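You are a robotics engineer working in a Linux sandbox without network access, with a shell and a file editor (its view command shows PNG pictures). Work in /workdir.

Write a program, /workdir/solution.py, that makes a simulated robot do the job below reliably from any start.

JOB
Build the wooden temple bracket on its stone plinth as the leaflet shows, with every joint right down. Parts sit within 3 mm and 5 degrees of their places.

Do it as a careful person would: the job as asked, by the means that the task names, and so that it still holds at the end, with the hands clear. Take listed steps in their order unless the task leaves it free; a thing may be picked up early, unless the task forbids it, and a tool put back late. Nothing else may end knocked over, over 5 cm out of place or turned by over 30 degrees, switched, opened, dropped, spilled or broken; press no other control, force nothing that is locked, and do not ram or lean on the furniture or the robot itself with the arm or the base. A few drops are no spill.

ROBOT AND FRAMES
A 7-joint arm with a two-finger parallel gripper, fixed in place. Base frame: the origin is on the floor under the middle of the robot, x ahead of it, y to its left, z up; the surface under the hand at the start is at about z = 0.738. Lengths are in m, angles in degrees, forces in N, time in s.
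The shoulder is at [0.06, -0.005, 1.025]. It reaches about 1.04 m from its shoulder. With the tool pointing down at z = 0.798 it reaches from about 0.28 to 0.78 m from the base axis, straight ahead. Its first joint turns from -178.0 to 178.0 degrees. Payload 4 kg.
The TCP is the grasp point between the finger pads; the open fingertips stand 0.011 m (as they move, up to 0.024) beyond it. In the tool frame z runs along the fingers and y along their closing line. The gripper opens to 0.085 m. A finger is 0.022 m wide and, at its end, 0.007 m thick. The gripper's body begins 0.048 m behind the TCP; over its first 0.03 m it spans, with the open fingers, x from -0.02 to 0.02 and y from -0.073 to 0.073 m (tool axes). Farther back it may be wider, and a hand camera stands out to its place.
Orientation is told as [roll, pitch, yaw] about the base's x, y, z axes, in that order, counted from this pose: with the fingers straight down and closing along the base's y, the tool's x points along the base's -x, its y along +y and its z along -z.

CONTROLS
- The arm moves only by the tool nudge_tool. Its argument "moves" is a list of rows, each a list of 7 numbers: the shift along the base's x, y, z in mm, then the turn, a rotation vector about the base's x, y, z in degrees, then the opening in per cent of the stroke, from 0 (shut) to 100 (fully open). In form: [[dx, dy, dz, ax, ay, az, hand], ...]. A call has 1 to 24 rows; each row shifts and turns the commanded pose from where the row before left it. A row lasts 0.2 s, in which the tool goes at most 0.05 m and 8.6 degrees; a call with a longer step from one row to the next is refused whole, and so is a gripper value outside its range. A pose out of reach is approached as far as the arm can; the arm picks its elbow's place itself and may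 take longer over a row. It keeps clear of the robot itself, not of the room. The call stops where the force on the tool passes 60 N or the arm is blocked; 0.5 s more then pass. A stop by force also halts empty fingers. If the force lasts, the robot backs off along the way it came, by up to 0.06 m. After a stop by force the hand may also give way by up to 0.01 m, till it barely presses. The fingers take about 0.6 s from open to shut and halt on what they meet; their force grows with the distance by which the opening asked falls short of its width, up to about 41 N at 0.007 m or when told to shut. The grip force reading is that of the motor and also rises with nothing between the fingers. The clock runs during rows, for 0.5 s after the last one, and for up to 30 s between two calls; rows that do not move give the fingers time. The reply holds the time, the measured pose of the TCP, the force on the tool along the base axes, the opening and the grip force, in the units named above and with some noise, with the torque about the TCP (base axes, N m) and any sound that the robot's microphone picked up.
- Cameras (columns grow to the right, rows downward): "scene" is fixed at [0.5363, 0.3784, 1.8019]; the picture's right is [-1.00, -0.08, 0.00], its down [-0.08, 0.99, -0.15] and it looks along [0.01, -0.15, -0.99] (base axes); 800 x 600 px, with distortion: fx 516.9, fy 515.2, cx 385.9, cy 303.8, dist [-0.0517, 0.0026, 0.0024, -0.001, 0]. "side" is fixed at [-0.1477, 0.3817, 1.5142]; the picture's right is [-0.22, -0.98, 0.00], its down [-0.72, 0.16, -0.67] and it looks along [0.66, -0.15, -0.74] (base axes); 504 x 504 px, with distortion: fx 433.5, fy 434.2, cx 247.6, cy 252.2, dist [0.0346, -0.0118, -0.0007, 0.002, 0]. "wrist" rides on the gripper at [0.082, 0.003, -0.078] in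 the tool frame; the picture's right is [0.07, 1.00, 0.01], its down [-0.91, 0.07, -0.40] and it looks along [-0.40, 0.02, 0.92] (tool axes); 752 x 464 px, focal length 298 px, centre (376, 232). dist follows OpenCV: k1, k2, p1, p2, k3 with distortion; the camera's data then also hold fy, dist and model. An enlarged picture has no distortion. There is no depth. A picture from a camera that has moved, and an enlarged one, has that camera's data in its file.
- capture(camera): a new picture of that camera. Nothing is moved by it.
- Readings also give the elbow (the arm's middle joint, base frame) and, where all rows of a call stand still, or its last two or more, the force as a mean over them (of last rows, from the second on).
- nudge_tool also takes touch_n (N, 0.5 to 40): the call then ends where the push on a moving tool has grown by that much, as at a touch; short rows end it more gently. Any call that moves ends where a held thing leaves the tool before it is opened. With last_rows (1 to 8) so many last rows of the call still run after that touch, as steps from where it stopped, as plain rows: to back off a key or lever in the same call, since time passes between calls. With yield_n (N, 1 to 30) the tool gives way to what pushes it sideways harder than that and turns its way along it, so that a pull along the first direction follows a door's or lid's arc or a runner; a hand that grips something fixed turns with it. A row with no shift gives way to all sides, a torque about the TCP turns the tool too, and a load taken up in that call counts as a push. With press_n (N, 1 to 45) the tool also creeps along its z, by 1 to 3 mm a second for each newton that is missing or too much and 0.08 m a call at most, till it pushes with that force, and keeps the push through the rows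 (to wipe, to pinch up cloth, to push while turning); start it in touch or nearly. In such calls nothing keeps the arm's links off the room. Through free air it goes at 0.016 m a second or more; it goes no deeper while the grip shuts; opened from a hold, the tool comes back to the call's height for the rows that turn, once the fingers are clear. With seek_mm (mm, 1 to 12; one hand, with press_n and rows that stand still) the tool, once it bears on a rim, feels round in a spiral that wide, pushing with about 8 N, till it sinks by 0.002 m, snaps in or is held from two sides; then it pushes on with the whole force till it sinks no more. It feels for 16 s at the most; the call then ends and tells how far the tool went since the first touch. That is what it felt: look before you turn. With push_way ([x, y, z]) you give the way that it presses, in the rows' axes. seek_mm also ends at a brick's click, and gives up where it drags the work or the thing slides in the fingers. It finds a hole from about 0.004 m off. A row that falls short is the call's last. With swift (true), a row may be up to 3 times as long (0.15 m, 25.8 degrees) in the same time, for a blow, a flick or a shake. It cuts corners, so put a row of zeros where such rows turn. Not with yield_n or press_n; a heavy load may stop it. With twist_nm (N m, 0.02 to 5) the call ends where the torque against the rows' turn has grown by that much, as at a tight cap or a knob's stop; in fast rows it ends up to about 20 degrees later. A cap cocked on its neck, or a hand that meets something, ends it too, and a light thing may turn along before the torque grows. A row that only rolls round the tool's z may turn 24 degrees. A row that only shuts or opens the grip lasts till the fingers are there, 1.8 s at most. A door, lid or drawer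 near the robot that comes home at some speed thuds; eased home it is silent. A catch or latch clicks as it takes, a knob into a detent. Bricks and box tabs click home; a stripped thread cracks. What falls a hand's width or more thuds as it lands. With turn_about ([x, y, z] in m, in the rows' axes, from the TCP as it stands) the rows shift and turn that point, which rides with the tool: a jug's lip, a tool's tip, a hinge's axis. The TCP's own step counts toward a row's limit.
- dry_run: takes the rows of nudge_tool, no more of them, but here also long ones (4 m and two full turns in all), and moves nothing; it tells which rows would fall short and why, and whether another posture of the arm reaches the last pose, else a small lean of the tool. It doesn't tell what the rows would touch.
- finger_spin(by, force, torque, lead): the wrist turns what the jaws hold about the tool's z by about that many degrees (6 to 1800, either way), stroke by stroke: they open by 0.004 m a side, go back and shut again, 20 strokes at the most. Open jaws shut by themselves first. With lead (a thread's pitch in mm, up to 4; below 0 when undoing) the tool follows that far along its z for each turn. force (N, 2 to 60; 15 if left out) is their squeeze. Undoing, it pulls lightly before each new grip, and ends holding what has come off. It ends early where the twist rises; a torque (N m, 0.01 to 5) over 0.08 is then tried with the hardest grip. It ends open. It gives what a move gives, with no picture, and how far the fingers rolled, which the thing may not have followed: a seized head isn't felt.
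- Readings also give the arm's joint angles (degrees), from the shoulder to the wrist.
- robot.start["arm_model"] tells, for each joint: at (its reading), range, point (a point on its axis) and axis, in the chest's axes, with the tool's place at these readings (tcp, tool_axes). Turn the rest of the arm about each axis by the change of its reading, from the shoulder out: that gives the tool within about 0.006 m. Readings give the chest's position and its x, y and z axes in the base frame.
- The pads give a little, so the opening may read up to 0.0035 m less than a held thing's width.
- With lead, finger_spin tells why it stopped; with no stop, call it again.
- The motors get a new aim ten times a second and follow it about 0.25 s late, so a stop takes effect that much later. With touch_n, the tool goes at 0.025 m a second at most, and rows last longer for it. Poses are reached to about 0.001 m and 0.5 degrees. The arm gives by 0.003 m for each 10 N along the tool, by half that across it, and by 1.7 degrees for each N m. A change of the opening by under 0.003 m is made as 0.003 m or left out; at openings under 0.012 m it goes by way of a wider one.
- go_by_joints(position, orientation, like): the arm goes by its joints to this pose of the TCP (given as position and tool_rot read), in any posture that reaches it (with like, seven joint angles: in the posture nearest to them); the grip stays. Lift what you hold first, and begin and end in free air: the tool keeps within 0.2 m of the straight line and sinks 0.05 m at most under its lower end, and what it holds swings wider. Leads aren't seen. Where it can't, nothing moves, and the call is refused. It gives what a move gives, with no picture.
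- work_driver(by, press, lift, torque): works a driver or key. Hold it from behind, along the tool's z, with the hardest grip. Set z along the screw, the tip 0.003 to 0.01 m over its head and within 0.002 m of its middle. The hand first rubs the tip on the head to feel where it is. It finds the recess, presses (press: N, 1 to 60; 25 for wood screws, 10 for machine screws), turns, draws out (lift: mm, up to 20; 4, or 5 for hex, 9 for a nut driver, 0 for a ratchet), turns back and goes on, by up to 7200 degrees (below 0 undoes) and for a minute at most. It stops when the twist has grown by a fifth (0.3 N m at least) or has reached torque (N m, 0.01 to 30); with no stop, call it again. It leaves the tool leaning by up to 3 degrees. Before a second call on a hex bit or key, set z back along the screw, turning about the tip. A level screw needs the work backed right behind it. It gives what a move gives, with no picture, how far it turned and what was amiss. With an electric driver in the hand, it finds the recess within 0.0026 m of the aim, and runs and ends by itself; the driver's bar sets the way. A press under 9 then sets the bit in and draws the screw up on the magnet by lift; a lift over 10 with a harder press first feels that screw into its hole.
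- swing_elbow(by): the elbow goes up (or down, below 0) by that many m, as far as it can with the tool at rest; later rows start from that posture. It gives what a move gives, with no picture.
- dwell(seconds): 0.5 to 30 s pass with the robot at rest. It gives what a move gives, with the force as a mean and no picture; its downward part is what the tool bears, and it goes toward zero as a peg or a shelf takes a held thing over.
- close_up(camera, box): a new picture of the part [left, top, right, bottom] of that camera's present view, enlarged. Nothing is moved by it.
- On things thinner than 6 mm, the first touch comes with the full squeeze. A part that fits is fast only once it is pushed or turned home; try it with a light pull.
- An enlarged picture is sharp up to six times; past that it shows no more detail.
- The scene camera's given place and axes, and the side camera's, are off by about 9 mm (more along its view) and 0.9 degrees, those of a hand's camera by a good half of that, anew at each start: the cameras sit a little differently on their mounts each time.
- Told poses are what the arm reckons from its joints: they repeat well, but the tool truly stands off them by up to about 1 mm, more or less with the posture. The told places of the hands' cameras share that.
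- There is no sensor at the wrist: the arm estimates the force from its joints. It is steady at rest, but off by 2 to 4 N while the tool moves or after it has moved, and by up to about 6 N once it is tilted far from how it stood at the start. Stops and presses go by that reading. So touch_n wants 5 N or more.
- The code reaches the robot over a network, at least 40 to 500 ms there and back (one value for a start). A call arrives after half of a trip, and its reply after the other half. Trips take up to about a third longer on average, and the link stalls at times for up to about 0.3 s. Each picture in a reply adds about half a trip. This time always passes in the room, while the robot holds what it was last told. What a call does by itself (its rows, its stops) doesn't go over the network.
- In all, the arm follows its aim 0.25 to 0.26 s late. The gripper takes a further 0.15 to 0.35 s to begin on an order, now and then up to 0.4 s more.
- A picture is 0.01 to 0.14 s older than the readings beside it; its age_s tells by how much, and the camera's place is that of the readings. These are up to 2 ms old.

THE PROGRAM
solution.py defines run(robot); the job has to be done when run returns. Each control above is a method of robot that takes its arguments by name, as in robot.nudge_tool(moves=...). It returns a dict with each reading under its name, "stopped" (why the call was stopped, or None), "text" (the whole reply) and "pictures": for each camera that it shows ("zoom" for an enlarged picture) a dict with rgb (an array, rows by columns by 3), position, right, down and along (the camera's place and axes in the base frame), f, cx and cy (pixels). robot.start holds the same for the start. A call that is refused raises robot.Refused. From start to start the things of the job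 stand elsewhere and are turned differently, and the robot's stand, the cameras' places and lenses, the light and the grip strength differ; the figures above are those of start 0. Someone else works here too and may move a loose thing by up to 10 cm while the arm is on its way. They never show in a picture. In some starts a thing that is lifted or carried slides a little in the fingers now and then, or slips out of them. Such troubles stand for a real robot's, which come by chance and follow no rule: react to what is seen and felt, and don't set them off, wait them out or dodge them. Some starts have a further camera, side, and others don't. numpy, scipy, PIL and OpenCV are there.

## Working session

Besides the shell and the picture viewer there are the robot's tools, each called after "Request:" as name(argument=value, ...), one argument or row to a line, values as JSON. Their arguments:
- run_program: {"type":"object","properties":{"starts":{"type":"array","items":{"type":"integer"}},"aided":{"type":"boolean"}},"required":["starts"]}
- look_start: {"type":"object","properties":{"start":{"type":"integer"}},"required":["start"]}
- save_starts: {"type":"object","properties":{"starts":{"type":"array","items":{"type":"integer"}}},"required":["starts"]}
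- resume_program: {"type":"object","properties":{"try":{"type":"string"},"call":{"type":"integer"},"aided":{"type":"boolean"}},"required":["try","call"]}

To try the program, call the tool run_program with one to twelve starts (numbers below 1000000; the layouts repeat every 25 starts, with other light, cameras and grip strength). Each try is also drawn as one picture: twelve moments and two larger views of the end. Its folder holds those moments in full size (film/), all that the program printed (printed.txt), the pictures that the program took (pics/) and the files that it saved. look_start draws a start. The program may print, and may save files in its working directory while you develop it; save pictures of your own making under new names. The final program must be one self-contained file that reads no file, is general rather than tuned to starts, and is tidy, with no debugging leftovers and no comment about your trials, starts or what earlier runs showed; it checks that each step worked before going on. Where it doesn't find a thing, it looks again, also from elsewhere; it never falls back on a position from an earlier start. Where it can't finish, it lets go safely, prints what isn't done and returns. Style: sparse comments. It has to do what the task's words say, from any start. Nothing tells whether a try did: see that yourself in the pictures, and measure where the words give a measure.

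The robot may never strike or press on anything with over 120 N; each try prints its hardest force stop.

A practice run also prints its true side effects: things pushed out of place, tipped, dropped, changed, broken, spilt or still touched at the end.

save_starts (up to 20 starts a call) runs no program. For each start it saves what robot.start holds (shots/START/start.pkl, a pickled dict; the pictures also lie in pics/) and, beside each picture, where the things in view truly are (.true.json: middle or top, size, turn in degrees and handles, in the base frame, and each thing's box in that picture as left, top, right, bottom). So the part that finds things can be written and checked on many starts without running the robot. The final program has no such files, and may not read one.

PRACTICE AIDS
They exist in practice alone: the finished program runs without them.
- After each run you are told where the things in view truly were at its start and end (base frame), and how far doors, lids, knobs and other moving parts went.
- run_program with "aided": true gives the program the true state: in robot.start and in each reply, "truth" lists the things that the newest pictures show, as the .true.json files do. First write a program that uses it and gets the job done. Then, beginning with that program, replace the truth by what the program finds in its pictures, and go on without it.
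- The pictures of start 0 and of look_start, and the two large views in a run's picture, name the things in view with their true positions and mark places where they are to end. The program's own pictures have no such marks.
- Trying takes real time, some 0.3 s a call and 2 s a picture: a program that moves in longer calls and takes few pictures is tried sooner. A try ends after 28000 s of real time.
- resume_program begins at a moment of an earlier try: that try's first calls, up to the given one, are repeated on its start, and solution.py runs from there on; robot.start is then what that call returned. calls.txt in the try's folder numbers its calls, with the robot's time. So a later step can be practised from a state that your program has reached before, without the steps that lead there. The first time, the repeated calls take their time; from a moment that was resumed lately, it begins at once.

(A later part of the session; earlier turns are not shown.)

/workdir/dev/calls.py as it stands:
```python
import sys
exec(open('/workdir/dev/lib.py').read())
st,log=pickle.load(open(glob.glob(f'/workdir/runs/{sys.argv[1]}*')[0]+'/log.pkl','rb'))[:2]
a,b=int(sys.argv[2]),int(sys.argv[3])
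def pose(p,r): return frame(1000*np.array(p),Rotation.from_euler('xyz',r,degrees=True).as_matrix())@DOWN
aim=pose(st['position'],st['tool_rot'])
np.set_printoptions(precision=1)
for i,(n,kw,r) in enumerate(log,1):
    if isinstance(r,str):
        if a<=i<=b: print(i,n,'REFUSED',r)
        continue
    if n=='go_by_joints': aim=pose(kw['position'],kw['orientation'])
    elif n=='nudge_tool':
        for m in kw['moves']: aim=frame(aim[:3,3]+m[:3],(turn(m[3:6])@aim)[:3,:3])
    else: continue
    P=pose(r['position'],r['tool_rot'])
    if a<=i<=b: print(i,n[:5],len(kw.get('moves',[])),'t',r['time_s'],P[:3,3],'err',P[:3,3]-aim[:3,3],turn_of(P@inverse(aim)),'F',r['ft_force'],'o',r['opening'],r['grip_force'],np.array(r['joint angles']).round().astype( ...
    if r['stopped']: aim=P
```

```bash
cd /workdir; cat src/c_arm.py src/e_plan.py
```

```text
DOWN = np.diag([-1.0, 1, -1, 1])
STROKE = 85.0


def pointing(position, yaw, pitch=0.0):
    """A tool pose; a positive pitch brings the camera to the upper side."""
    return frame(position) @ turn(yaw * Z) @ DOWN @ turn(pitch * Y)


def limb(a, b, radius):
    way = unit(b - a)
    side = unit(np.cross(way, way[[1, 2, 0]] * (1, -2, 3)))
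    ring = [radius * apply(turn(angle * way), side) for angle in range(0, 360, 45)]
    return np.vstack([a + ring, b + ring])


class Arm:
    def __init__(self, robot):
        self.robot = robot
        start = robot.start
        model = start["arm_model"]
        joints = 1000 * (np.vstack([model["point"], model["tcp"]])[1::2] + start["chest position"])
        self.shoulder = joints[0]
        self.upper, self.fore, self.hand = np.linalg.norm(np.diff(joints, axis=0), axis=1)
        self.reach = self.upper + self.fore - 13
        self.mounts = {name: Mount() for name in start["pictures"]}
        self.read(start)
        self.aim, self.asked, self.strained = self.pose, self.opening, False
        self.first = {name: self.view(name, picture) for name, picture in start["pictures"].items()}
        self.camera = inverse(self.pose) @ self.first["wrist"].told
        lens = self.camera[:3, 3] + box((-21, 20), (-24, 24), (-42, 0))
        self.housing = Solids([limb(-102 * Z, -240 * Z, 42), limb(-235 * Z, -(self.hand + 45) * Z, 58),
                               box((-56, 20), (-19, 19), (-124, -83)), box((0, 80), (-46, 46), (-170, -138)),
                               np.vstack([lens, box([30], (-15, 15), (-132, -112))])])
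        self.forearm = Solids([limb(0 * Z, self.fore * Z, 70)])

    def read(self, reply):
        axes = Rotation.from_euler("xyz", reply["tool_rot"], degrees=True).as_matrix()
        self.pose = frame(1000 * np.array(reply["position"]), axes) @ DOWN
        self.opening = 1000 * reply["opening"]
        self.elbow = 1000 * np.array(reply["elbow"])
        self.joints = np.array(reply["joint angles"])
        self.force = np.array(reply["ft_force"])

    def wrist(self, tool):
        return apply(tool, -self.hand * Z)

    def posture(self, tool):
        """The elbow's place and the last joint's angle with the elbow up, or None out of reach."""
        line = self.wrist(tool) - self.shoulder
        length = np.linalg.norm(line)
        if not 270 < length < self.reach or np.hypot(*line[:2]) < 215 or np.hypot(*tool[:2, 3]) < 330:
            return None
        along = (self.upper ** 2 - self.fore ** 2 + length ** 2) / (2 * length)
        up = unit(Z - line * line[2] / length ** 2)
        elbow = line * along / length + up * np.sqrt(self.upper ** 2 - along ** 2)
        forearm = unit(line - elbow)
        hinge = np.cross(forearm, tool[:3, 2])
        if not -0.38 < forearm @ tool[:3, 2] < 0.98 or hinge @ np.cross(Z, line) < 0:
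            return None
        return self.shoulder + elbow, heading([-hinge @ tool[:3, 1], hinge @ tool[:3, 0]])

    def leaned(self, tool, most, pivot=None):
        """The pose itself where it is in reach, else tipped by as little as will do."""
        pivot = tool[:3, 3] if pivot is None else pivot
        axis = unit(np.cross(tool[:3, 2], pivot - self.shoulder) * (1, 1, 0))
        for angle in sorted(span(most, 0.5 if most < 20 else 1.5), key=abs):
            pose = about(pivot, turn(angle * axis)) @ tool
            if self.posture(pose):
                return pose
        return None

    def follow(self, poses, opening=None, pace=40.0, rest=0, **options):
        """Goes through the poses; tells whether the tool came to the last one unhindered."""
        if opening is not None:
            self.asked = opening
        hand = float(np.clip(100 * self.asked / STROKE, 0, 100))
        rows = []
        for a, b in zip([self.aim] + poses, poses):
            step = np.r_[b[:3, 3] - a[:3, 3], turn_of(b @ inverse(a))]
            n = 1 + int(max(np.linalg.norm(step[:3]) / pace, np.linalg.norm(step[3:]) / 8.5))
            rows += [(step / n).tolist() + [hand]] * n
            self.aim = b
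        rows += [[0.0] * 6 + [hand]] * rest
        for k in range(0, len(rows), 24):
            reply = self.robot.nudge_tool(moves=rows[k:k + 24], **options)
            self.read(reply)
            short = "out of reach" in reply["text"]
            self.strained |= short
            if reply["stopped"] or short:
                DEBUG and DEBUG('stopped', reply['stopped'], self.force)
                self.aim = self.pose
                return False
        # The commanded pose creeps on long ways, so the reckoning leans on the reading.
        share = min(1.0, 0.3 + np.abs(rows)[:, :6].sum() / 150)
        twist = turn(0.3 * turn_of(inverse(self.aim) @ self.pose))
        self.aim = frame(share * (self.pose - self.aim)[:3, 3]) @ self.aim @ twist
        return True

    def home_in(self, tool, tolerance, pace=8.0):
        """Goes to a pose near by, and corrects what is left till the reading is within the tolerance."""
        for _ in range(4):
            if not self.follow([tool], pace=pace, rest=1):
                raise Trouble("the hand was stopped on its way")
            if np.linalg.norm((self.pose - tool)[:3, 3] * (1, 1, 0.5)) < tolerance:
                return

    def grip(self, opening):
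        return self.follow([], opening, rest=2)

    def jump(self, tool):
        """Goes by the joints to a pose in free air, with the elbow up."""
        like = [heading(self.wrist(tool) - self.shoulder), 30, 0, 80, 0, 65, self.posture(tool)[1]]
        angles = Rotation.from_matrix((tool @ DOWN)[:3, :3]).as_euler("xyz", degrees=True)
        self.read(self.robot.go_by_joints(position=(tool[:3, 3] / 1000).tolist(), orientation=angles.tolist(),
                                          like=[float(angle) for angle in like]))
        self.aim, self.strained = tool, False

    def view(self, camera, picture):
        solids = [apply(self.pose, b) for b in finger_boxes(self.opening)]
        if camera != "wrist":
            wrist = self.wrist(self.pose)
            solids += [limb(self.shoulder, self.elbow, 60), limb(self.elbow, wrist, 60),
                       limb(apply(self.pose, -70 * Z), apply(self.pose, -(self.hand + 50) * Z), 58),
                       apply(self.pose, box((0, 105), (-35, 35), (-190, -60)))]
        return View(picture, self.mounts[camera], Solids(solids))

    def picture(self, camera, window=None):
        if window is None:
            picture = self.robot.capture(camera=camera)["pictures"][camera]
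        else:
            picture = self.robot.close_up(camera=camera, box=[int(edge) for edge in window])["pictures"]["zoom"]
        if camera == "wrist":
            self.pose = told_pose(picture) @ inverse(self.camera)
        return self.view(camera, picture)

    def preview(self, camera, tool):
        """What a camera would have in sight with the tool at that pose."""
        view = copy.copy(self.first[camera])
        view.screen, view.drift = None, np.zeros(3)
        if camera == "wrist":
            view.told = tool @ self.camera
        return view

    def look(self, points, camera="wrist", border=8.0):
        """A picture, enlarged as far as it still holds the points."""
        view = self.preview(camera, self.pose)
        pixels = view.project(np.vstack([points + step for step in box(*[(-border, border)] * 3)]))
        low, high = np.clip([pixels.min(0), pixels.max(0)], 0, view.size)
        half = view.size * max(((high - low) / view.size).max(), 1 / 6) / 2
        middle = np.clip((low + high) / 2, half, view.size - half)
        return self.picture(camera, np.r_[middle - half, middle + half])


@functools.lru_cache(None)
def fingers(opening):
    return Solids(finger_boxes(opening))


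@functools.lru_cache(None)
def envelope(kind, scale):
    return Solids([scale * SHAPES[kind].bounds])


class Space:
    """What the hand and its load have to keep clear of."""

    def __init__(self, arm, table, points, clutter):
        self.arm, self.table = arm, table
        self.points = np.vstack([clutter, points])
        self.doubt = np.zeros(len(self.points))
        self.doubt[:len(clutter)] = np.where(clutter[:, 2] > table + 70, 18, 10)

    def passage(self, solids, pose, margin, ray):
        offsets = self.points - apply(pose, solids.middle)
        share = np.clip(offsets @ ray / (ray @ ray), 0, 1)
        near = np.linalg.norm(offsets - share[:, None] * ray, axis=1) < solids.radius + margin + self.doubt
        if not near.any():
            return 0.0
        points = apply(inverse(pose), self.points[near])
        return solids.crossings(points, -ray @ pose[:3, :3], margin + self.doubt[near, None]).max()

    def sunk(self, tool, opening, margin, load=None):
        """By how much the hand or its load is nearer to the table than the margin."""
        bodies = [(fingers(round(opening)), 0), (self.arm.housing, 3)] + [(load, 0)] * bool(load)
        return max(0, *(self.table + margin + more - apply(tool, body.corners)[:, 2].min() for body, more in bodies))

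    def blocked(self, tool, opening, margin, load=None, ray=500 * Z):
        """How far the hand must go along the ray till nothing more is in its way; 0 where all is free."""
        bodies = [(fingers(round(opening)), tool, margin), (self.arm.housing, tool, margin + 3)]
        if load is not None:
            bodies.append((envelope(load.kind, load.scale), tool @ load.pose, 1.5 * margin - 6))
        if posture := self.arm.posture(tool):
            wrist = self.arm.wrist(tool)
            bodies.append((self.arm.forearm, frame(wrist) @ turn_between(Z, posture[0] - wrist), margin))
        share = max(self.passage(*body, ray) for body in bodies)
        return max(self.sunk(tool, opening, margin), share * np.linalg.norm(ray))

    def route(self, start, goal, opening, load):
        """Poses up to the goal that pass over all that is on the way, no higher than need be."""
        shift = goal[:3, 3] - start[:3, 3]
        for swing in sorted(wrap(heading(goal[:, 1]) - heading(start[:, 1])) + span(360, 360), key=abs)[:2]:
            rest = turn_of(inverse(turn(swing * Z) @ start) @ goal)
            n = 1 + int(max(np.linalg.norm(shift) / 24, np.hypot(swing, np.linalg.norm(rest)) / 7.5))
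            line = [frame(start[:3, 3] + t * shift, (turn(t * swing * Z) @ start @ turn(t * rest))[:3, :3])
                    for t in np.linspace(0, 1, 2 * n + 1)]
            margins = np.minimum(11, 1 + 4 * (n - np.abs(span(n, 1))))
            lifts = np.zeros(len(line))
            for _ in range(6):
                poses = [self.arm.leaned(raised(pose, lift), 70) for pose, lift in zip(line, lifts)]
                if any(pose is None for pose in poses):
                    break
                if np.abs(np.diff([self.arm.posture(pose)[1] for pose in poses])).max() > 90:
                    break
                more = np.array([max(self.blocked(p, opening, m, load), self.sunk(p, opening, 3.5 * m - 3, load))
                                 for p, m in zip(poses, margins)])
                if more.max() < 1:
                    return poses[::2] + [goal]
                lifts = np.maximum(lifts, ndimage.maximum_filter1d((lifts + more + 2) * (more > 0), 5))
                lifts = np.minimum(np.maximum.accumulate(lifts), np.maximum.accumulate(lifts[::-1])[::-1])
        raise Trouble("no free way for the hand")

    def workable(self, tool, rise, lean=0):
        """The lean that the arm needs to work at a pose and to rise from it; None if it can't."""
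        poses = [self.arm.leaned(tool, lean), self.arm.leaned(raised(tool, rise), 1.5 * lean)]
        if any(pose is None or abs(self.arm.posture(pose)[1]) > 172 for pose in poses):
            return None
        return np.linalg.norm(turn_of(poses[1] @ inverse(tool)))

    def room(self, tool, width, load, ray):
        """The widest of a few gaps that the fingers can keep to a part here; None if there's no room."""
        for gap, margin in ((7, 3), (4.5, 2.5), (3, 1.5), (1.8, 0.5)):
            if not self.blocked(tool, width + 2 * gap, margin, load, ray):
                return gap
        return None


NIP = 6.0
GRIP_DEPTHS = {"column": (24,), "large cross block": (22,), "small cross block": (16,), "grooved block": (15, 11),
               "short blue arm": (10,), "short green arm": (10,), "long blue arm": (13, 9),
               "long green arm": (13, 9), "blue beam": (10, 7), "green beam": (13, 10, 7)}


class Grasp:
    def __init__(self, part, tool, width, depth, cost):
        self.part, self.hold = part, inverse(tool) @ part.pose
        self.width, self.depth, self.cost = width, depth, cost
        self.gap, self.way = None, Z

    @property
    def tool(self):
        return self.part.pose @ inverse(self.hold)

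    def backed(self, distance):
        return frame(distance * self.way) @ self.tool

    def attitudes(self):
        """Attitudes in which the part can be set down from this grasp, the most upright first."""
        now, is_bar = frame(axes=self.part.pose[:3, :3]), self.part.shape.is_bar
        closing, along = self.hold[1:3, :3]
        level = unit(np.cross(closing, Z))
        ups = [Z, -Z, level, -level] if abs(closing[2]) < 0.5 else [X, -X, Y, -Y]
        found = [turn_between(apply(now, up), Z) @ now for up in ups
                 if up @ along < -0.38 and not (is_bar and abs(up[0]) > 0.5)]
        # A bar that is only nipped can be tipped half over on its edge, and pushed the rest of the way.
        if is_bar and self.depth == NIP and abs(along[0]) < 0.1:
            found += [a for a in (found[0] @ turn(40 * X), found[0] @ turn(-40 * X)) if tilt_of(a) < tilt_of(found[0])]
        return sorted(found, key=tilt_of)


def grasps(part):
    """Ways to take a part by two of its sides, each with a cost for how far it is from the handiest."""
    axes = part.pose[:3, :3].T
    closings = [sign * axis for axis in axes for sign in (1, -1)]
    if part.kind == "column":
        level = unit(np.cross(axes[2], Z) + 1e-3 * axes[0])
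        closings = [apply(turn(a * axes[2]), level) for a in range(0, 360, 30 if abs(axes[2, 2]) > 0.9 else 180)]
    for closing in closings:
        if abs(closing[2]) > 0.6:
            continue
        down = unit(closing * closing[2] - Z)
        square = frame(part.world(part.shape.body.middle), np.c_[np.cross(closing, down), closing, down])
        length, width, height = np.ptp(apply(inverse(square), part.world(part.shape.body.corners)), axis=0)
        if width > 62:
            continue
        # Off the middle, the fingers miss an arm's notch and the camera sees a beam's end.
        offsets = {0: 0.0, -7: 3.0, 7: 3.0} if "block" in part.kind else {0: 0.0}
        if "arm" in part.kind:
            offsets = {-27: 0.0, 27: 0.4} | ({-42: 0.7, 42: 0.9, -60: 2.0, 60: 2.0} if length > 150 else {})
        elif "beam" in part.kind:
            offsets = {30: 0.0, 42: 0.4, 0: 0.8, -30: 0.6, -44: 0.8, 55: 1.2, -56: 1.4}
        depths = [depth * part.scale for depth in GRIP_DEPTHS[part.kind]]
        if tilt_of(part.pose) > 45:
            depths = [12, NIP] if part.shape.is_bar else [height / 2 + 14, height / 2 + 9, height / 2 + 4]
        for (offset, cost), pitch, (shallow, depth) in itertools.product(
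                offsets.items(), (15, 0, 30, -15, 45, -30, -38, 53, 60, 66), enumerate(depths)):
            depth = min(depth, height - 3.5)
            sine, cosine = np.sin(np.radians(abs(pitch))), np.cos(np.radians(pitch))
            pad = (offset * part.scale, 0, depth - height / 2 - 11 * sine - 6 * cosine)
            tool = square @ frame(pad) @ turn(pitch * Y) @ frame((6 - fingertip(width)) * Z)
            yield Grasp(part, tool, width, depth, cost + ((pitch - 8) / 25) ** 2 + shallow * (1 + 2 * sine))


def cheapest(candidates, judge):
    """The candidate with the least whole cost; judge gives its further cost and a result, or None."""
    best = np.inf, None, None
    for candidate in sorted(candidates, key=lambda c: c.cost):
        if candidate.cost >= best[0] - 0.25:
            break
        verdict = judge(candidate)
        if verdict and candidate.cost + verdict[0] < best[0]:
            best = candidate.cost + verdict[0], candidate, verdict[1]
    return best


class Seat:
    """A part's place over the plinth, whose plaque faces -y. It sinks in by entry, and its joints guide it for bite."""

    def __init__(self, step, kind, x, y, z, yaw, entry):
        self.step, self.kind, self.entry = step, kind, entry
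        self.model = Part(kind, frame((x, y, z)) @ turn(yaw * Z), 1.0)
        self.bite = entry / 2 if "green" in kind else entry
        self.part, self.joints, self.tries = None, {}, 0


def leaflet():
    def ring(radius, yaw):
        return [(radius * x, radius * y, yaw + 90 * abs(y)) for x, y in ((1, 0), (-1, 0), (0, 1), (0, -1))]

    middle, across = [(0, 0, 0)], [(0, 0, 90)]
    steps = [("plinth", 0, 0, middle), ("column", BOSS, 14, middle), ("large cross block", 86, 10, middle),
             ("short blue arm", 104, 12, middle), ("short green arm", 104, 24, across),
             ("small cross block", 128, 6, middle), ("grooved block", 128, 6, ring(INNER, 0)),
             ("long blue arm", 140, 8, middle), ("long green arm", 140, 24, across),
             ("grooved block", 164, 6, ring(OUTER, 90)),
             ("blue beam", 176, 8, ring(OUTER, 90)[2:]), ("green beam", 176, 20, ring(OUTER, 90)[:2])]
    seats = [Seat(number, kind, x, y, z, yaw, entry)
             for number, (kind, z, entry, places) in enumerate(steps, 1) for x, y, yaw in places]
    for lower, upper in itertools.combinations(seats, 2):
        skin = upper.model.world(upper.model.shape.skin)
        touching = skin[lower.model.shape.distance(lower.model.local(skin)) < 0.05]
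        if len(touching) > 3:
            upper.joints[lower] = np.array([touching.min(0), touching.max(0)])
    return seats
```

```bash
cd /workdir; for s in 10 15 23 24; do echo "== $s"; grep -E "TRIAL|TROUBLE" runs/023_start$s/debug.txt | awk '{$2="";$3="";print}' | paste - - | cut -c1-150; done
```

```text
== 10
128   TRIAL touch -0.26 -0.13 [-1.2 -0.3 5. ]	213   TRIAL 7 0 0 0.90 1 -0.07 2.20
221   TRIAL 7 0 0 0.00 1 -0.22 0.60	229   TRIAL 7 0.90 0 0.90 1 0.02 0.10
237   TRIAL 7 0.90 0 0.00 1 2.33 4.70	246   TRIAL 7 0.90 90 0.90 1 0.16 1.20
254   TRIAL 7 0.90 90 0.00 1 -0.01 2.10	262   TRIAL 7 0.90 180 0.90 1 0.05 0.30
270   TRIAL 7 0.90 180 0.00 1 -0.10 0.50	278   TRIAL 7 0.90 270 0.90 1 -0.07 1.40
286   TRIAL 7 0.90 270 0.00 1 0.12 0.70	296   TRIAL 7 1.40 45 0.90 1 0.16 0.50
304   TRIAL 7 1.40 45 0.00 1 1.73 3.50	307   TROUBLE the tower is not as it was
409   TRIAL 11 0 0 0.90 1 1.31 1.00	418   TRIAL 11 0 0 0.00 1 0.13 0.70
427   TRIAL 11 0.90 0 0.90 1 0.76 -0.30	436   TRIAL 11 0.90 0 0.00 1 0.37 0.50
445   TRIAL 11 0.90 90 0.90 1 1.31 -1.00	454   TRIAL 11 0.90 90 0.00 1 0.21 0.20
466   TRIAL 11 0.90 180 0.90 1 0.21 1.50	475   TRIAL 11 0.90 180 0.00 1 0.04 1.10
484   TRIAL 11 0.90 270 0.90 1 0.43 1.20	494   TRIAL 11 0.90 270 0.00 1 0.17 0.20
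503   TRIAL 11 1.40 45 0.90 1 -0.13 0.80	512   TRIAL 11 1.40 45 0.00 1 0.57 1.40
521   TRIAL 11 1.40 225 0.90 1 0.06 0.30	530   TRIAL 11 1.40 225 0.00 1 0.39 0.40
577   TRIAL 13 0 0 0.90 1 -0.23 -0.40	585   TRIAL 13 0 0 0.00 1 0.08 1.10
593   TRIAL 13 0.90 0 0.90 1 -0.08 0.30	601   TRIAL 13 0.90 0 0.00 1 0.66 2.50
609   TRIAL 13 0.90 90 0.90 1 0.05 1.70	617   TRIAL 13 0.90 90 0.00 1 1.36 3.40
625   TRIAL 13 0.90 180 0.90 1 -0.30 1.20	633   TRIAL 13 0.90 180 0.00 1 1.47 4.20
641   TRIAL 13 0.90 270 0.90 1 -0.03 1.90	649   TRIAL 13 0.90 270 0.00 1 0.34 1.00
657   TRIAL 13 1.40 45 0.90 1 1.59 2.70	665   TRIAL 13 1.40 45 0.00 1 1.70 3.60
675   TRIAL 13 1.40 225 0.90 1 -0.10 1.60	685   TRIAL 13 1.40 225 0.00 1 0.08 1.00
783   TRIAL 18 0 0 0.90 1 -0.16 -0.10	791   TRIAL 18 0 0 0.00 1 -0.25 1.60
799   TRIAL 18 0.90 0 0.90 1 -0.58 0.30	807   TRIAL 18 0.90 0 0.00 1 -0.87 0.80
815   TRIAL 18 0.90 90 0.90 1 -0.24 0.00	823   TRIAL 18 0.90 90 0.00 1 -0.44 0.70
831   TRIAL 18 0.90 180 0.90 1 -0.34 -0.30	839   TRIAL 18 0.90 180 0.00 1 -0.34 1.10
847   TRIAL 18 0.90 270 0.90 1 0.03 0.60	855   TRIAL 18 0.90 270 0.00 1 0.27 1.70
891   TRIAL 19 0 0 0.90 1 -0.17 -0.90	899   TRIAL 19 0 0 0.00 1 -0.03 0.70
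910   TRIAL 19 0.90 0 0.90 1 -0.03 1.80	918   TRIAL 19 0.90 0 0.00 1 0.35 0.00
926   TRIAL 19 0.90 90 0.90 1 -0.28 2.00	934   TRIAL 19 0.90 90 0.00 1 -0.07 0.30
942   TRIAL 19 0.90 180 0.90 1 -0.33 -0.30	950   TRIAL 19 0.90 180 0.00 1 -0.47 1.40
958   TRIAL 19 0.90 270 0.90 1 0.15 1.20	966   TRIAL 19 0.90 270 0.00 1 0.67 0.80
== 15
89   TROUBLE retry large cross block	118   TRIAL touch -0.09 -0.24 [-2.7 -1.7 5.3]
204   TRIAL 7 0 0 0.90 1 -0.19 2.10	212   TRIAL 7 0 0 0.00 1 2.12 4.80
220   TRIAL 7 0.90 0 0.90 1 -0.05 2.80	229   TRIAL 7 0.90 0 0.00 1 -0.30 1.10
237   TRIAL 7 0.90 90 0.90 1 1.51 6.30	245   TRIAL 7 0.90 90 0.00 1 2.02 5.30
253   TRIAL 7 0.90 180 0.90 1 -0.06 0.10	262   TRIAL 7 0.90 180 0.00 1 2.08 5.60
270   TRIAL 7 0.90 270 0.90 1 2.45 6.10	278   TRIAL 7 0.90 270 0.00 1 1.67 4.60
288   TRIAL 7 1.40 45 0.90 1 -0.37 0.30	296   TRIAL 7 1.40 45 0.00 1 -0.49 2.30
304   TRIAL 7 1.40 225 0.90 1 2.18 5.70	312   TRIAL 7 1.40 225 0.00 0 1.65 6.50
391   TRIAL 11 0 0 0.90 1 0.51 0.30	400   TRIAL 11 0 0 0.00 1 0.47 0.90
410   TRIAL 11 0.90 0 0.90 0 2.86 8.00	423   TRIAL 11 0.90 0 0.00 1 0.26 0.00
432   TRIAL 11 0.90 90 0.90 1 0.07 1.10	441   TRIAL 11 0.90 90 0.00 1 0.68 0.00
450   TRIAL 11 0.90 180 0.90 1 -0.01 0.80	459   TRIAL 11 0.90 180 0.00 1 0.20 -1.60
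468   TRIAL 11 0.90 270 0.90 1 0.17 -1.00	477   TRIAL 11 0.90 270 0.00 1 0.16 0.20
486   TRIAL 11 1.40 45 0.90 1 0.44 -0.30	495   TRIAL 11 1.40 45 0.00 1 0.07 -0.50
504   TRIAL 11 1.40 225 0.90 1 -0.36 0.40	513   TRIAL 11 1.40 225 0.00 1 0.36 -0.10
558   TRIAL 13 0 0 0.90 1 -0.42 -0.50	566   TRIAL 13 0 0 0.00 1 1.12 3.60
577   TRIAL 13 0.90 0 0.90 1 0.10 1.10	588   TRIAL 13 0.90 0 0.00 1 1.30 3.50
596   TRIAL 13 0.90 90 0.90 1 -0.22 -0.50	604   TRIAL 13 0.90 90 0.00 1 0.09 0.40
612   TRIAL 13 0.90 180 0.90 1 -0.41 0.10	620   TRIAL 13 0.90 180 0.00 1 0.28 -0.50
628   TRIAL 13 0.90 270 0.90 1 -0.35 1.60	636   TRIAL 13 0.90 270 0.00 1 0.69 2.80
644   TRIAL 13 1.40 45 0.90 1 -0.21 0.10	652   TRIAL 13 1.40 45 0.00 1 0.28 -0.50
661   TRIAL 13 1.40 225 0.90 1 -0.34 0.30	671   TRIAL 13 1.40 225 0.00 1 0.46 2.10
772   TRIAL 18 0 0 0.90 1 -0.64 0.60	780   TRIAL 18 0 0 0.00 1 -0.03 0.40
788   TRIAL 18 0.90 0 0.90 1 -0.35 0.30	796   TRIAL 18 0.90 0 0.00 1 -0.14 -0.10
804   TRIAL 18 0.90 90 0.90 1 -0.58 -0.80	812   TRIAL 18 0.90 90 0.00 1 -0.24 -0.20
820   TRIAL 18 0.90 180 0.90 1 1.79 3.60	828   TRIAL 18 0.90 180 0.00 1 0.43 4.70
836   TRIAL 18 0.90 270 0.90 1 0.42 3.50	844   TRIAL 18 0.90 270 0.00 1 -0.83 1.50
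878   TRIAL 19 0 0 0.90 1 1.31 3.50	889   TRIAL 19 0 0 0.00 1 -0.23 2.20
897   TRIAL 19 0.90 0 0.90 1 -0.24 0.70	906   TRIAL 19 0.90 0 0.00 1 -0.59 0.70
914   TRIAL 19 0.90 90 0.90 1 -0.03 1.40	924   TRIAL 19 0.90 90 0.00 1 0.48 -0.70
932   TRIAL 19 0.90 180 0.90 1 -0.30 0.60	940   TRIAL 19 0.90 180 0.00 1 -0.14 1.00
948   TRIAL 19 0.90 270 0.90 1 -0.42 0.10	956   TRIAL 19 0.90 270 0.00 1 -0.77 1.60
== 23
134   TROUBLE retry large cross block	142   TROUBLE retry large cross block
150   TROUBLE retry large cross block	151   TROUBLE the large cross block does not go down
198   TRIAL touch -0.09 -0.14 [-0.1 -0.2 6.1]	281   TRIAL 7 0 0 0.90 1 -0.40 0.00
289   TRIAL 7 0 0 0.00 1 1.22 4.20	297   TRIAL 7 0.90 0 0.90 1 -0.66 3.00
305   TRIAL 7 0.90 0 0.00 1 -0.36 -0.20	313   TRIAL 7 0.90 90 0.90 1 -0.45 1.50
321   TRIAL 7 0.90 90 0.00 1 1.65 6.20	329   TRIAL 7 0.90 180 0.90 1 1.84 6.50
337   TRIAL 7 0.90 180 0.00 1 2.02 5.50	345   TRIAL 7 0.90 270 0.90 1 2.04 4.90
353   TRIAL 7 0.90 270 0.00 1 1.97 7.20	361   TRIAL 7 1.40 45 0.90 1 -0.21 -1.30
369   TRIAL 7 1.40 45 0.00 1 -0.67 0.70	377   TRIAL 7 1.40 225 0.90 0 0.96 5.00
385   TRIAL 7 1.40 225 0.00 1 2.14 4.00	400   TROUBLE the grooved block is not where it was
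499   TRIAL 11 0 0 0.90 1 -0.00 -0.40	509   TRIAL 11 0 0 0.00 1 -0.25 -0.10
518   TRIAL 11 0.90 0 0.90 1 -0.49 0.90	530   TRIAL 11 0.90 0 0.00 0 5.37 6.80
539   TRIAL 11 0.90 90 0.90 0 9.20 12.70	551   TRIAL 11 0.90 90 0.00 0 8.49 13.40
560   TRIAL 11 0.90 180 0.90 0 7.64 12.80	569   TRIAL 11 0.90 180 0.00 0 7.96 12.90
578   TRIAL 11 0.90 270 0.90 1 -0.01 2.20	588   TRIAL 11 0.90 270 0.00 1 1.07 0.70
589   TROUBLE the long green arm can't be seated as it is held	646   TRIAL 13 0 0 0.90 1 -0.50 0.30
654   TRIAL 13 0 0 0.00 1 0.70 2.10	662   TRIAL 13 0.90 0 0.90 1 1.12 3.50
673   TRIAL 13 0.90 0 0.00 1 1.49 4.40	682   TRIAL 13 0.90 90 0.90 1 0.58 4.10
690   TRIAL 13 0.90 90 0.00 1 0.80 3.20	698   TRIAL 13 0.90 180 0.90 1 -0.09 2.30
706   TRIAL 13 0.90 180 0.00 1 0.51 2.30	714   TRIAL 13 0.90 270 0.90 1 -0.50 0.70
725   TRIAL 13 0.90 270 0.00 1 -0.30 1.20	733   TRIAL 13 1.40 45 0.90 1 0.68 1.70
744   TRIAL 13 1.40 45 0.00 1 1.31 2.80	752   TRIAL 13 1.40 225 0.90 1 -0.10 0.50
760   TRIAL 13 1.40 225 0.00 1 -0.51 3.30	860   TRIAL 18 0 0 0.90 1 0.56 1.40
868   TRIAL 18 0 0 0.00 1 -0.02 0.30	877   TRIAL 18 0.90 0 0.90 1 0.36 2.20
885   TRIAL 18 0.90 0 0.00 0 0.59 2.80	893   TRIAL 18 0.90 90 0.90 1 0.08 2.70
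901   TRIAL 18 0.90 90 0.00 1 0.22 2.50	909   TRIAL 18 0.90 180 0.90 1 -0.20 0.50
918   TRIAL 18 0.90 180 0.00 1 -0.30 1.60	926   TRIAL 18 0.90 270 0.90 1 -0.38 1.40
934   TRIAL 18 0.90 270 0.00 1 0.10 1.80	966   TRIAL 19 0 0 0.90 1 -0.91 1.10
974   TRIAL 19 0 0 0.00 1 -0.22 1.40	982   TRIAL 19 0.90 0 0.90 1 -0.03 0.70
990   TRIAL 19 0.90 0 0.00 1 0.83 4.90	998   TRIAL 19 0.90 90 0.90 1 0.23 -0.50
1006   TRIAL 19 0.90 90 0.00 1 0.15 1.00	1014   TRIAL 19 0.90 180 0.90 1 -0.43 1.60
1022   TRIAL 19 0.90 180 0.00 1 0.60 1.40	1027   TROUBLE the hand was stopped on its way
1048   TROUBLE the tower is not as it was	1063   TROUBLE unseat green beam 0.15
1063   TROUBLE unseat blue beam 0.13	1063   TROUBLE unseat blue beam 0.14
== 24
129   TROUBLE the hand was stopped on its way	187   TRIAL touch 0.23 -0.35 [-1.1 -0.4 4.9]
269   TRIAL 7 0 0 0.90 1 0.97 -1.00	277   TRIAL 7 0 0 0.00 1 0.29 0.10
285   TRIAL 7 0.90 0 0.90 1 0.20 1.40	293   TRIAL 7 0.90 0 0.00 1 0.68 0.90
302   TRIAL 7 0.90 90 0.90 1 0.86 -1.00	311   TRIAL 7 0.90 90 0.00 1 0.38 1.20
319   TRIAL 7 0.90 180 0.90 1 0.76 0.10	327   TRIAL 7 0.90 180 0.00 1 2.34 3.40
335   TRIAL 7 0.90 270 0.90 1 0.35 1.20	343   TRIAL 7 0.90 270 0.00 1 0.24 0.00
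351   TRIAL 7 1.40 45 0.90 1 0.07 -0.30	359   TRIAL 7 1.40 45 0.00 1 0.58 1.50
367   TRIAL 7 1.40 225 0.90 1 0.51 0.90	375   TRIAL 7 1.40 225 0.00 0 2.65 5.60
452   TRIAL 11 0 0 0.90 1 0.15 2.00	461   TRIAL 11 0 0 0.00 1 0.17 -0.30
470   TRIAL 11 0.90 0 0.90 1 -0.21 -0.90	479   TRIAL 11 0.90 0 0.00 1 0.04 -0.50
488   TRIAL 11 0.90 90 0.90 1 0.41 0.70	497   TRIAL 11 0.90 90 0.00 1 -0.19 2.80
506   TRIAL 11 0.90 180 0.90 1 -0.19 0.30	515   TRIAL 11 0.90 180 0.00 1 0.50 2.10
524   TRIAL 11 0.90 270 0.90 1 -0.24 -0.80	533   TRIAL 11 0.90 270 0.00 1 -0.05 -0.60
542   TRIAL 11 1.40 45 0.90 1 0.21 2.30	551   TRIAL 11 1.40 45 0.00 1 0.04 0.30
560   TRIAL 11 1.40 225 0.90 0 11.77 16.20	568   TRIAL 11 1.40 225 0.00 0 12.10 1.40
616   TRIAL 13 0 0 0.90 1 0.76 0.30	624   TRIAL 13 0 0 0.00 1 1.60 1.30
632   TRIAL 13 0.90 0 0.90 1 0.52 0.50	640   TRIAL 13 0.90 0 0.00 1 -0.45 2.00
648   TRIAL 13 0.90 90 0.90 1 1.98 4.80	656   TRIAL 13 0.90 90 0.00 1 1.76 5.60
664   TRIAL 13 0.90 180 0.90 1 0.10 0.40	672   TRIAL 13 0.90 180 0.00 1 2.21 3.30
681   TRIAL 13 0.90 270 0.90 1 0.01 2.10	690   TRIAL 13 0.90 270 0.00 1 0.61 0.20
698   TRIAL 13 1.40 45 0.90 1 0.03 -0.40	706   TRIAL 13 1.40 45 0.00 1 2.16 5.00
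714   TRIAL 13 1.40 225 0.90 1 0.35 0.50	723   TRIAL 13 1.40 225 0.00 1 -0.15 2.90
823   TRIAL 18 0 0 0.90 1 1.95 5.10	831   TRIAL 18 0 0 0.00 1 1.43 4.80
839   TRIAL 18 0.90 0 0.90 1 0.27 1.60	849   TRIAL 18 0.90 0 0.00 1 0.29 1.80
858   TRIAL 18 0.90 90 0.90 1 0.43 1.30	866   TRIAL 18 0.90 90 0.00 1 0.64 -0.90
878   TRIAL 18 0.90 180 0.90 1 1.58 4.70	886   TRIAL 18 0.90 180 0.00 1 1.82 2.70
894   TRIAL 18 0.90 270 0.90 1 -0.22 0.30	902   TRIAL 18 0.90 270 0.00 0 0.98 2.40
938   TRIAL 19 0 0 0.90 1 0.85 -0.80	947   TRIAL 19 0 0 0.00 1 -0.12 -0.90
955   TRIAL 19 0.90 0 0.90 1 -0.32 -1.50	963   TRIAL 19 0.90 0 0.00 1 0.46 1.40
974   TRIAL 19 0.90 90 0.90 1 0.39 -1.00	983   TRIAL 19 0.90 90 0.00 1 0.37 1.30
993   TRIAL 19 0.90 180 0.90 1 0.15 0.20	1002   TRIAL 19 0.90 180 0.00 0 3.57 4.50
1010   TRIAL 19 0.90 270 0.90 1 -0.26 1.10	1022   TRIAL 19 0.90 270 0.00 1 0.26 2.50
```

View /workdir/runs/023_start23/film.png

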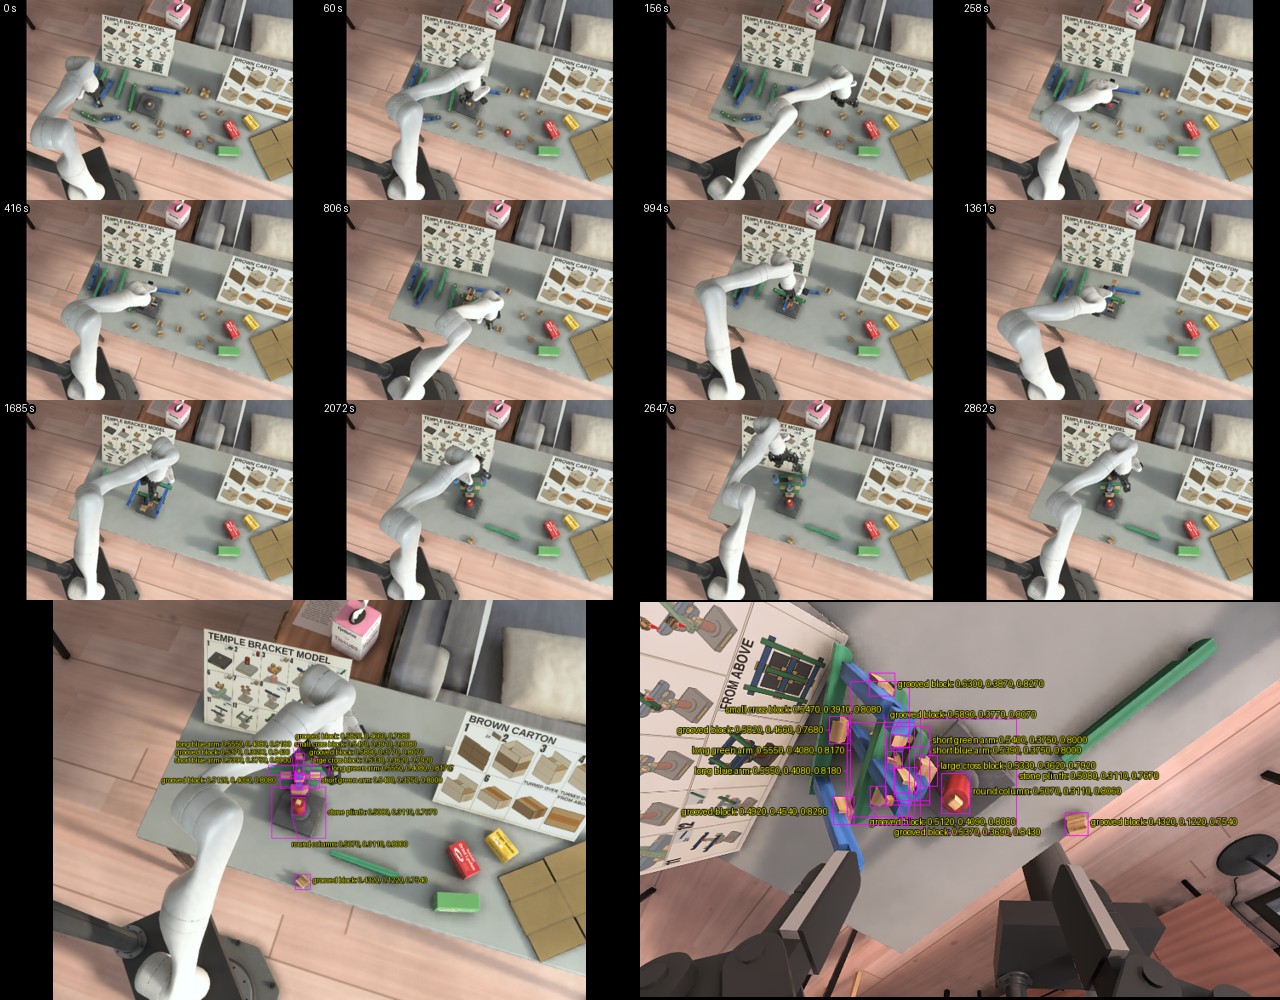

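```bash
cd /workdir; awk '$1>=1005 && $1<=1066' runs/023_start23/debug.txt | cut -c1-220; python dev/calls.py 023_start23 1018 1050 2>&1 | cut -c1-260 | head -50
```

```text
1006 1787 2251 held [ 0.01 -0.01 -0.11] [-0.    0.1   0.01] (1.00)
1006 1787 2251   sight ([-1.81  0.06  0.15] [ 0.15 -0.14 -0.55]) F [-2.3 -1.6  0.8]
1006 1787 2251 tower [ 0.18 -0.52 -0.  ] 0.88 (0.00 0.00 0.71)
1006 1787 2251 TRIAL 19 0.90 90 0.00 1 0.15 1.00
1009 1792 2263 held [-0.01  0.01  0.13] [ 0.   -0.09 -0.01] (1.00)
1009 1792 2263   sight ([ 0.21 -0.5  34.76] [ 0.12 -0.02  0.08]) F [-1.5 -0.1 -1. ]
1009 1792 2263 tower [ 0.18 -0.36 -0.  ] 0.90 (0.00 0.91 1.00)
1012 1795 2266 held [ 0.01 -0.   -0.02] [0.   0.02 0.  ] (1.00)
1012 1795 2266   sight ([-0.56  0.06 20.94] [ 0.1  -0.07  0.14]) F [-1.3 -0.9  0.4]
1014 1801 2286 held [ 0.01 -0.01 -0.11] [-0.    0.03  0.01] (1.00)
1014 1801 2286   sight ([-0.8   0.37 -0.43] [ 0.13 -0.09 -0.37]) F [-1.6 -0.7  0.6]
1014 1801 2286 tower [-0.27  0.3  -0.  ] 0.93 (0.00 0.00 0.97)
1014 1801 2286 TRIAL 19 0.90 180 0.90 1 -0.43 1.60
1017 1807 2293 held [-0.01  0.01  0.09] [ 0.   -0.1  -0.01] (1.00)
1017 1807 2293   sight ([ 0.6   0.53 34.06] [-0.32 -0.19 -0.16]) F [-1.5 -1.5 -1.4]
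1017 1807 2293 tower [ 0.17  0.17 -0.  ] 0.89 (0.00 0.91 1.00)
1020 1809 2296 held [-0.   -0.01  0.03] [-0.    0.05  0.01] (1.00)
1020 1809 2296   sight ([-1.11  0.28 21.85] [ 0.09 -0.11  0.1 ]) F [-1.4 -1.3  0.2]
1022 1815 2315 held [ 0.   -0.   -0.03] [-0.    0.04  0.  ] (1.00)
1022 1815 2315   sight ([-1.93  0.2   0.6 ] [ 0.09 -0.21 -0.44]) F [-2.6 -0.8  0. ]
1022 1815 2315 tower [-0.16  0.39 -0.  ] 0.88 (0.00 0.00 0.55)
1022 1815 2316 TRIAL 19 0.90 180 0.00 1 0.60 1.40
1025 1821 2328 held [-0.01  0.    0.01] [ 0.  -0.1  0. ] (1.00)
1025 1821 2328   sight ([ 0.92  0.42 34.38] [ 0.09 -0.13  0.04]) F [ 0.  -1.9 -1.8]
1025 1821 2328 tower [ 0.34 -0.95 -0.  ] 0.89 (0.00 0.86 1.00)
1026 1826 2332 !! out of reach, approached as far as the arm can: row 19 (row 19: joint 6, 7 at its end (1 is at the shoulder); short by 0.002 m and 7.0 degrees)
1026 1826 2332 stopped None [-1.9 -0.5  0.4]
1027 1827 2333 !! out of reach, approached as far as the arm can: row 1 (row 1: joint 6, 7 at its end (1 is at the shoulder); short by 0.003 m and 7.0 degrees)
1027 1827 2333 stopped None [-1.8  0.   1. ]
1027 1827 2333 TROUBLE the hand was stopped on its way
1028 1828 2334 opening 16.80 16.80 [443.3 265.8 969.3]
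1029 1829 2335 !! out of reach, approached as far as the arm can: row 1 (row 1: joint 6, 7 at its end (1 is at the shoulder); short by 0.02 m and 0.0 degrees)
1029 1829 2335 stopped None [-1.8 -0.3  0.9]
1030 1845 2367 !! heard: thud
1032 1850 2372 held [-0.49  0.09  0.58] [-0.01 -1.01  0.13] (0.98)
1036 1858 2376 === plan green beam [607.27  91.48 754.39] (7 12.17 0.00 [-28.07   0.    30.95])
1040 1867 2380 locate green beam [-0.5  -0.67 -0.58] 0.98
1044 1874 2384 gripped 16.80 16.84 [-0.6 -1.7  0.3]
1048 1882 2392 held [-0.6   0.17  0.16] [ 0.   -0.17  0.03] (0.99)
1048 1882 2392   sight ([-0.53 -0.48 33.69] [-0.07  0.13 -0.13]) F [-2.2 -1.2  0.1]
1048 1882 2392 tower [-0.95 -1.21  0.  ] 0.20 (0.00 0.24 0.25)
1048 1882 2392 TROUBLE the tower is not as it was
1049 1884 2393 opening 16.80 16.80 [433.5 277.2 974.9]
1051 1889 2398 held [ 0.04 -0.02 -0.35] [ 0.   -0.09  0.05] (0.98)
1063 1917 2448   fitted 0.15 [91.04 86.7  -0.  ] ([-0.31  0.34  0.71] [-0.62 -0.44  0.08] [ 0.92  0.08 -0.15]) (0.16 0.16 0.19 0.19 0.12 0.16 0.12 0.14 0.14 0.10 0.17 0.16 0.08 0.23 0.34 0.03 0.20 0.08 0.10)
1063 1917 2448 sits green beam 0.16 382.25 [-1.12  0.71  0.42] 0.53
1063 1917 2449 sits green beam 0.15 389.75 [-0.46  0.47 -0.18] 0.29
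1063 1917 2449 TROUBLE unseat green beam 0.15
1063 1917 2449 sits blue beam 0.09 611.50 [ 0.99  0.95 -1.38] -0.22
1063 1917 2449 sits blue beam 0.13 593.50 [-0.59 -0.37 -1.21] 0.02
1063 1917 2449 TROUBLE unseat blue beam 0.13
1063 1917 2449 sits blue beam 0.12 631.50 [0.67 0.85 0.3 ] 0.70
1063 1917 2449 sits blue beam 0.14 632.00 [-0.05 -0.46 -0.26] 0.71
1063 1917 2449 TROUBLE unseat blue beam 0.14
1063 1917 2449 examine [563.41 363.81 919.1 ] (blue beam green beam)
1018 nudge 1 t 1808.3 [470.3 240.3 970.2] err [ 8.4  2.8 -9. ] [0.6 0.5 0. ] F [-2.2, -2.4, 0.3] o 0.0168 27.1 [ 84  46  82  92 -35  72 -46]  
1019 nudge 2 t 1809.4 [470.4 241.4 965. ] err [ 8.4  3.7 -9.2] [0.7 0.6 0. ] F [-1.4, -1.3, 0.2] o 0.0168 26.6 [ 84  46  82  93 -36  72 -46]  
1021 nudge 23 t 1815.2 [469.6 241.7 943.7] err [ 8.4  3.7 -8.7] [ 0.6  0.5 -0. ] F [-2.6, -0.8, 0.0] o 0.0168 26.8 [ 84  48  80  95 -37  69 -46]  
1023 nudge 11 t 1818.8 [469.4 241.5 971.5] err [ 8.2  3.5 -8.9] [0.7 0.4 0. ] F [-1.0, -2.2, -2.2] o 0.0168 27.2 [ 84  46  82  92 -35  72 -47]  
1024 nudge 5 t 1820.7 [472.  240.3 977.8] err [ 9.   3.5 -9.1] [0.7 0.4 0.1] F [0.0, -1.9, -1.8] o 0.0168 27.2 [ 84  45  82  91 -34  73 -46]  
1026 nudge 22 t 1825.9 [444.3 266.3 970. ] err [14.7 -4.3 -8.9] [-0.2 -0.8 31.4] F [-1.9, -0.5, 0.4] o 0.0168 26.4 [  66   64   99   79  -64  117 -175]  
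1027 nudge 5 t 1826.8 [443.3 265.9 969.5] err [ 19.7 -12.5  -4.4] [-0.  -0.8 62.3] F [-1.8, 0.0, 1.0] o 0.0168 26.7 [  66   63   99   80  -64  117 -176]  
1028 nudge 4 t 1828.4 [443.3 265.8 969.3] err [ 19.7 -12.6  -4.6] [-0.  -0.8 62.2] F [-1.8, 0.1, 0.9] o 0.0168 26.9 [  66   64   99   80  -64  117 -176]  
1029 nudge 3 t 1829.4 [442.5 263.9 978.4] err [ 18.9 -14.5 -81.1] [ 0.3 -1.2 62.8] F [-1.8, -0.3, 0.9] o 0.0168 26.7 [  66   62   99   80  -63  118 -175]  
1030 go_by 0 t 1845.3 [ 431.4  257.4 1045.6] err [-0.5 -0.4  0.6] [ 0.1 -0.1  0.2] F [-2.1, -0.8, -0.1] o 0.0168 26.9 [ 11   4 -12 112 -27  40 124]  
1031 nudge 21 t 1850.5 [583.9  96.8 800.4] err [-0.6 -0.5 -0.1] [-0.   0.2 -0.3] F [-1.6, -1.3, 1.1] o 0.0168 26.5 [  3  55  -8  68   1  71 156]  
1033 nudge 2 t 1852.1 [585.   96.9 793.9] err [-0.3 -0.6  0.1] [ 0.  -0.1 -0.1] F [-1.3, -1.6, 0.8] o 0.0168 26.6 [  3  56  -9  67   1  72 156]  
1034 nudge 9 t 1854.7 [584.9  96.9 780. ] err [-0.3 -0.7  0.3] [ 0.1  0.1 -0.2] F [-1.0, 0.2, 3.7] o 0.0168 26.9 [  3  58  -9  67   1  71 156]  
1035 nudge 2 t 1856.2 [584.6  96.6 778.8] err [-0.6 -1.  -0.9] [ 0.1  0.1 -0.2] F [-1.5, -1.0, 1.2] o 0.0267 0.0 [  3  58  -9  67   1  71 156]  
1036 nudge 6 t 1858.2 [585.   96.9 813.9] err [-0.2 -0.7 -0.8] [ 0.1  0.1 -0.2] F [-1.2, -0.6, 0.8] o 0.0267 0.1 [  2  55  -9  66   1  74 156]  
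1037 nudge 1 t 1859.3 [585.   96.9 814.2] err [-0.2 -0.7 -0.5] [ 0.1  0.1 -0.2] F [-1.1, -0.7, 0.9] o 0.0267 0.0 [  2  55  -9  66   1  74 156]  
1038 nudge 24 t 1865.0 [632.8  85.2 811.2] err [ 0.1 -0.3 -1.5] [ 0.2  0.1 -0.1] F [-1.9, -0.8, 1.0] o 0.0307 0.2 [ 27  53  37  77 -34  61   8]  
1039 nudge 4 t 1866.6 [634.5  84.2 811.7] err [-0.2 -0.8 -0.9] [-0.1 -0.   0.2] F [-0.1, -1.8, 0.3] o 0.0307 0.2 [ 28  54  39  75 -35  63   1]  
1041 nudge 4 t 1868.6 [634.5  84.4 794.8] err [ 0.5  0.  -1.7] [-0.1  0.   0. ] F [-0.6, -1.3, -0.6] o 0.0307 0.1 [ 27  55  38  76 -36  61   1]  
1042 nudge 2 t 1869.8 [634.3  83.5 795.2] err [ 0.5 -0.5 -1.7] [-0.1  0.1  0. ] F [-0.8, -1.1, -0.3] o 0.0307 0.1 [ 27  55  38  76 -36  61   1]  
1043 nudge 6 t 1871.8 [634.1  83.4 775.9] err [ 0.4 -0.6 -0.9] [-0.   0.2  0.1] F [-0.8, -1.8, 0.3] o 0.0307 0.1 [ 27  57  37  77 -36  59   2]  
1044 nudge 2 t 1873.6 [633.7  83.4 775.8] err [ 0.  -0.6 -1. ] [-0.   0.2  0.1] F [-0.6, -1.7, 0.3] o 0.0168 26.2 [ 27  57  37  77 -36  59   2]  
1045 nudge 2 t 1874.9 [634.6  83.4 790.4] err [ 1.  -0.7 -0.1] [-0.   0.2  0.1] F [-1.0, -0.7, -0.6] o 0.0168 26.6 [ 28  56  39  76 -36  60   2]  
1046 nudge 24 t 1880.7 [433.3 277.2 974.9] err [-0.8 -0.3 -1.2] [ 0.   0.2 -0. ] F [-2.2, -1.2, 0.2] o 0.0168 26.4 [ 42  25   8  88  -4  67 102]  
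1047 nudge 1 t 1881.7 [433.5 277.2 975. ] err [-0.6 -0.3 -1.1] [ 0.1  0.1 -0. ] F [-2.2, -1.2, 0.1] o 0.0168 27.2 [ 42  25   8  88  -4  67 101]  
1049 nudge 4 t 1884.0 [433.5 277.2 974.9] err [-0.6 -0.3 -1.2] [ 0.1  0.1 -0. ] F [-2.2, -1.3, 0.2] o 0.0168 26.9 [ 42  25   8  88  -4  67 101]  
1050 nudge 19 t 1888.7 [587.4 111.6 798.3] err [-0.3 -0.5 -1.1] [-0.1  0.1  0. ] F [-0.5, -1.8, 1.0] o 0.0168 27.1 [ 17  46   9  85  -8  49 129]  
```

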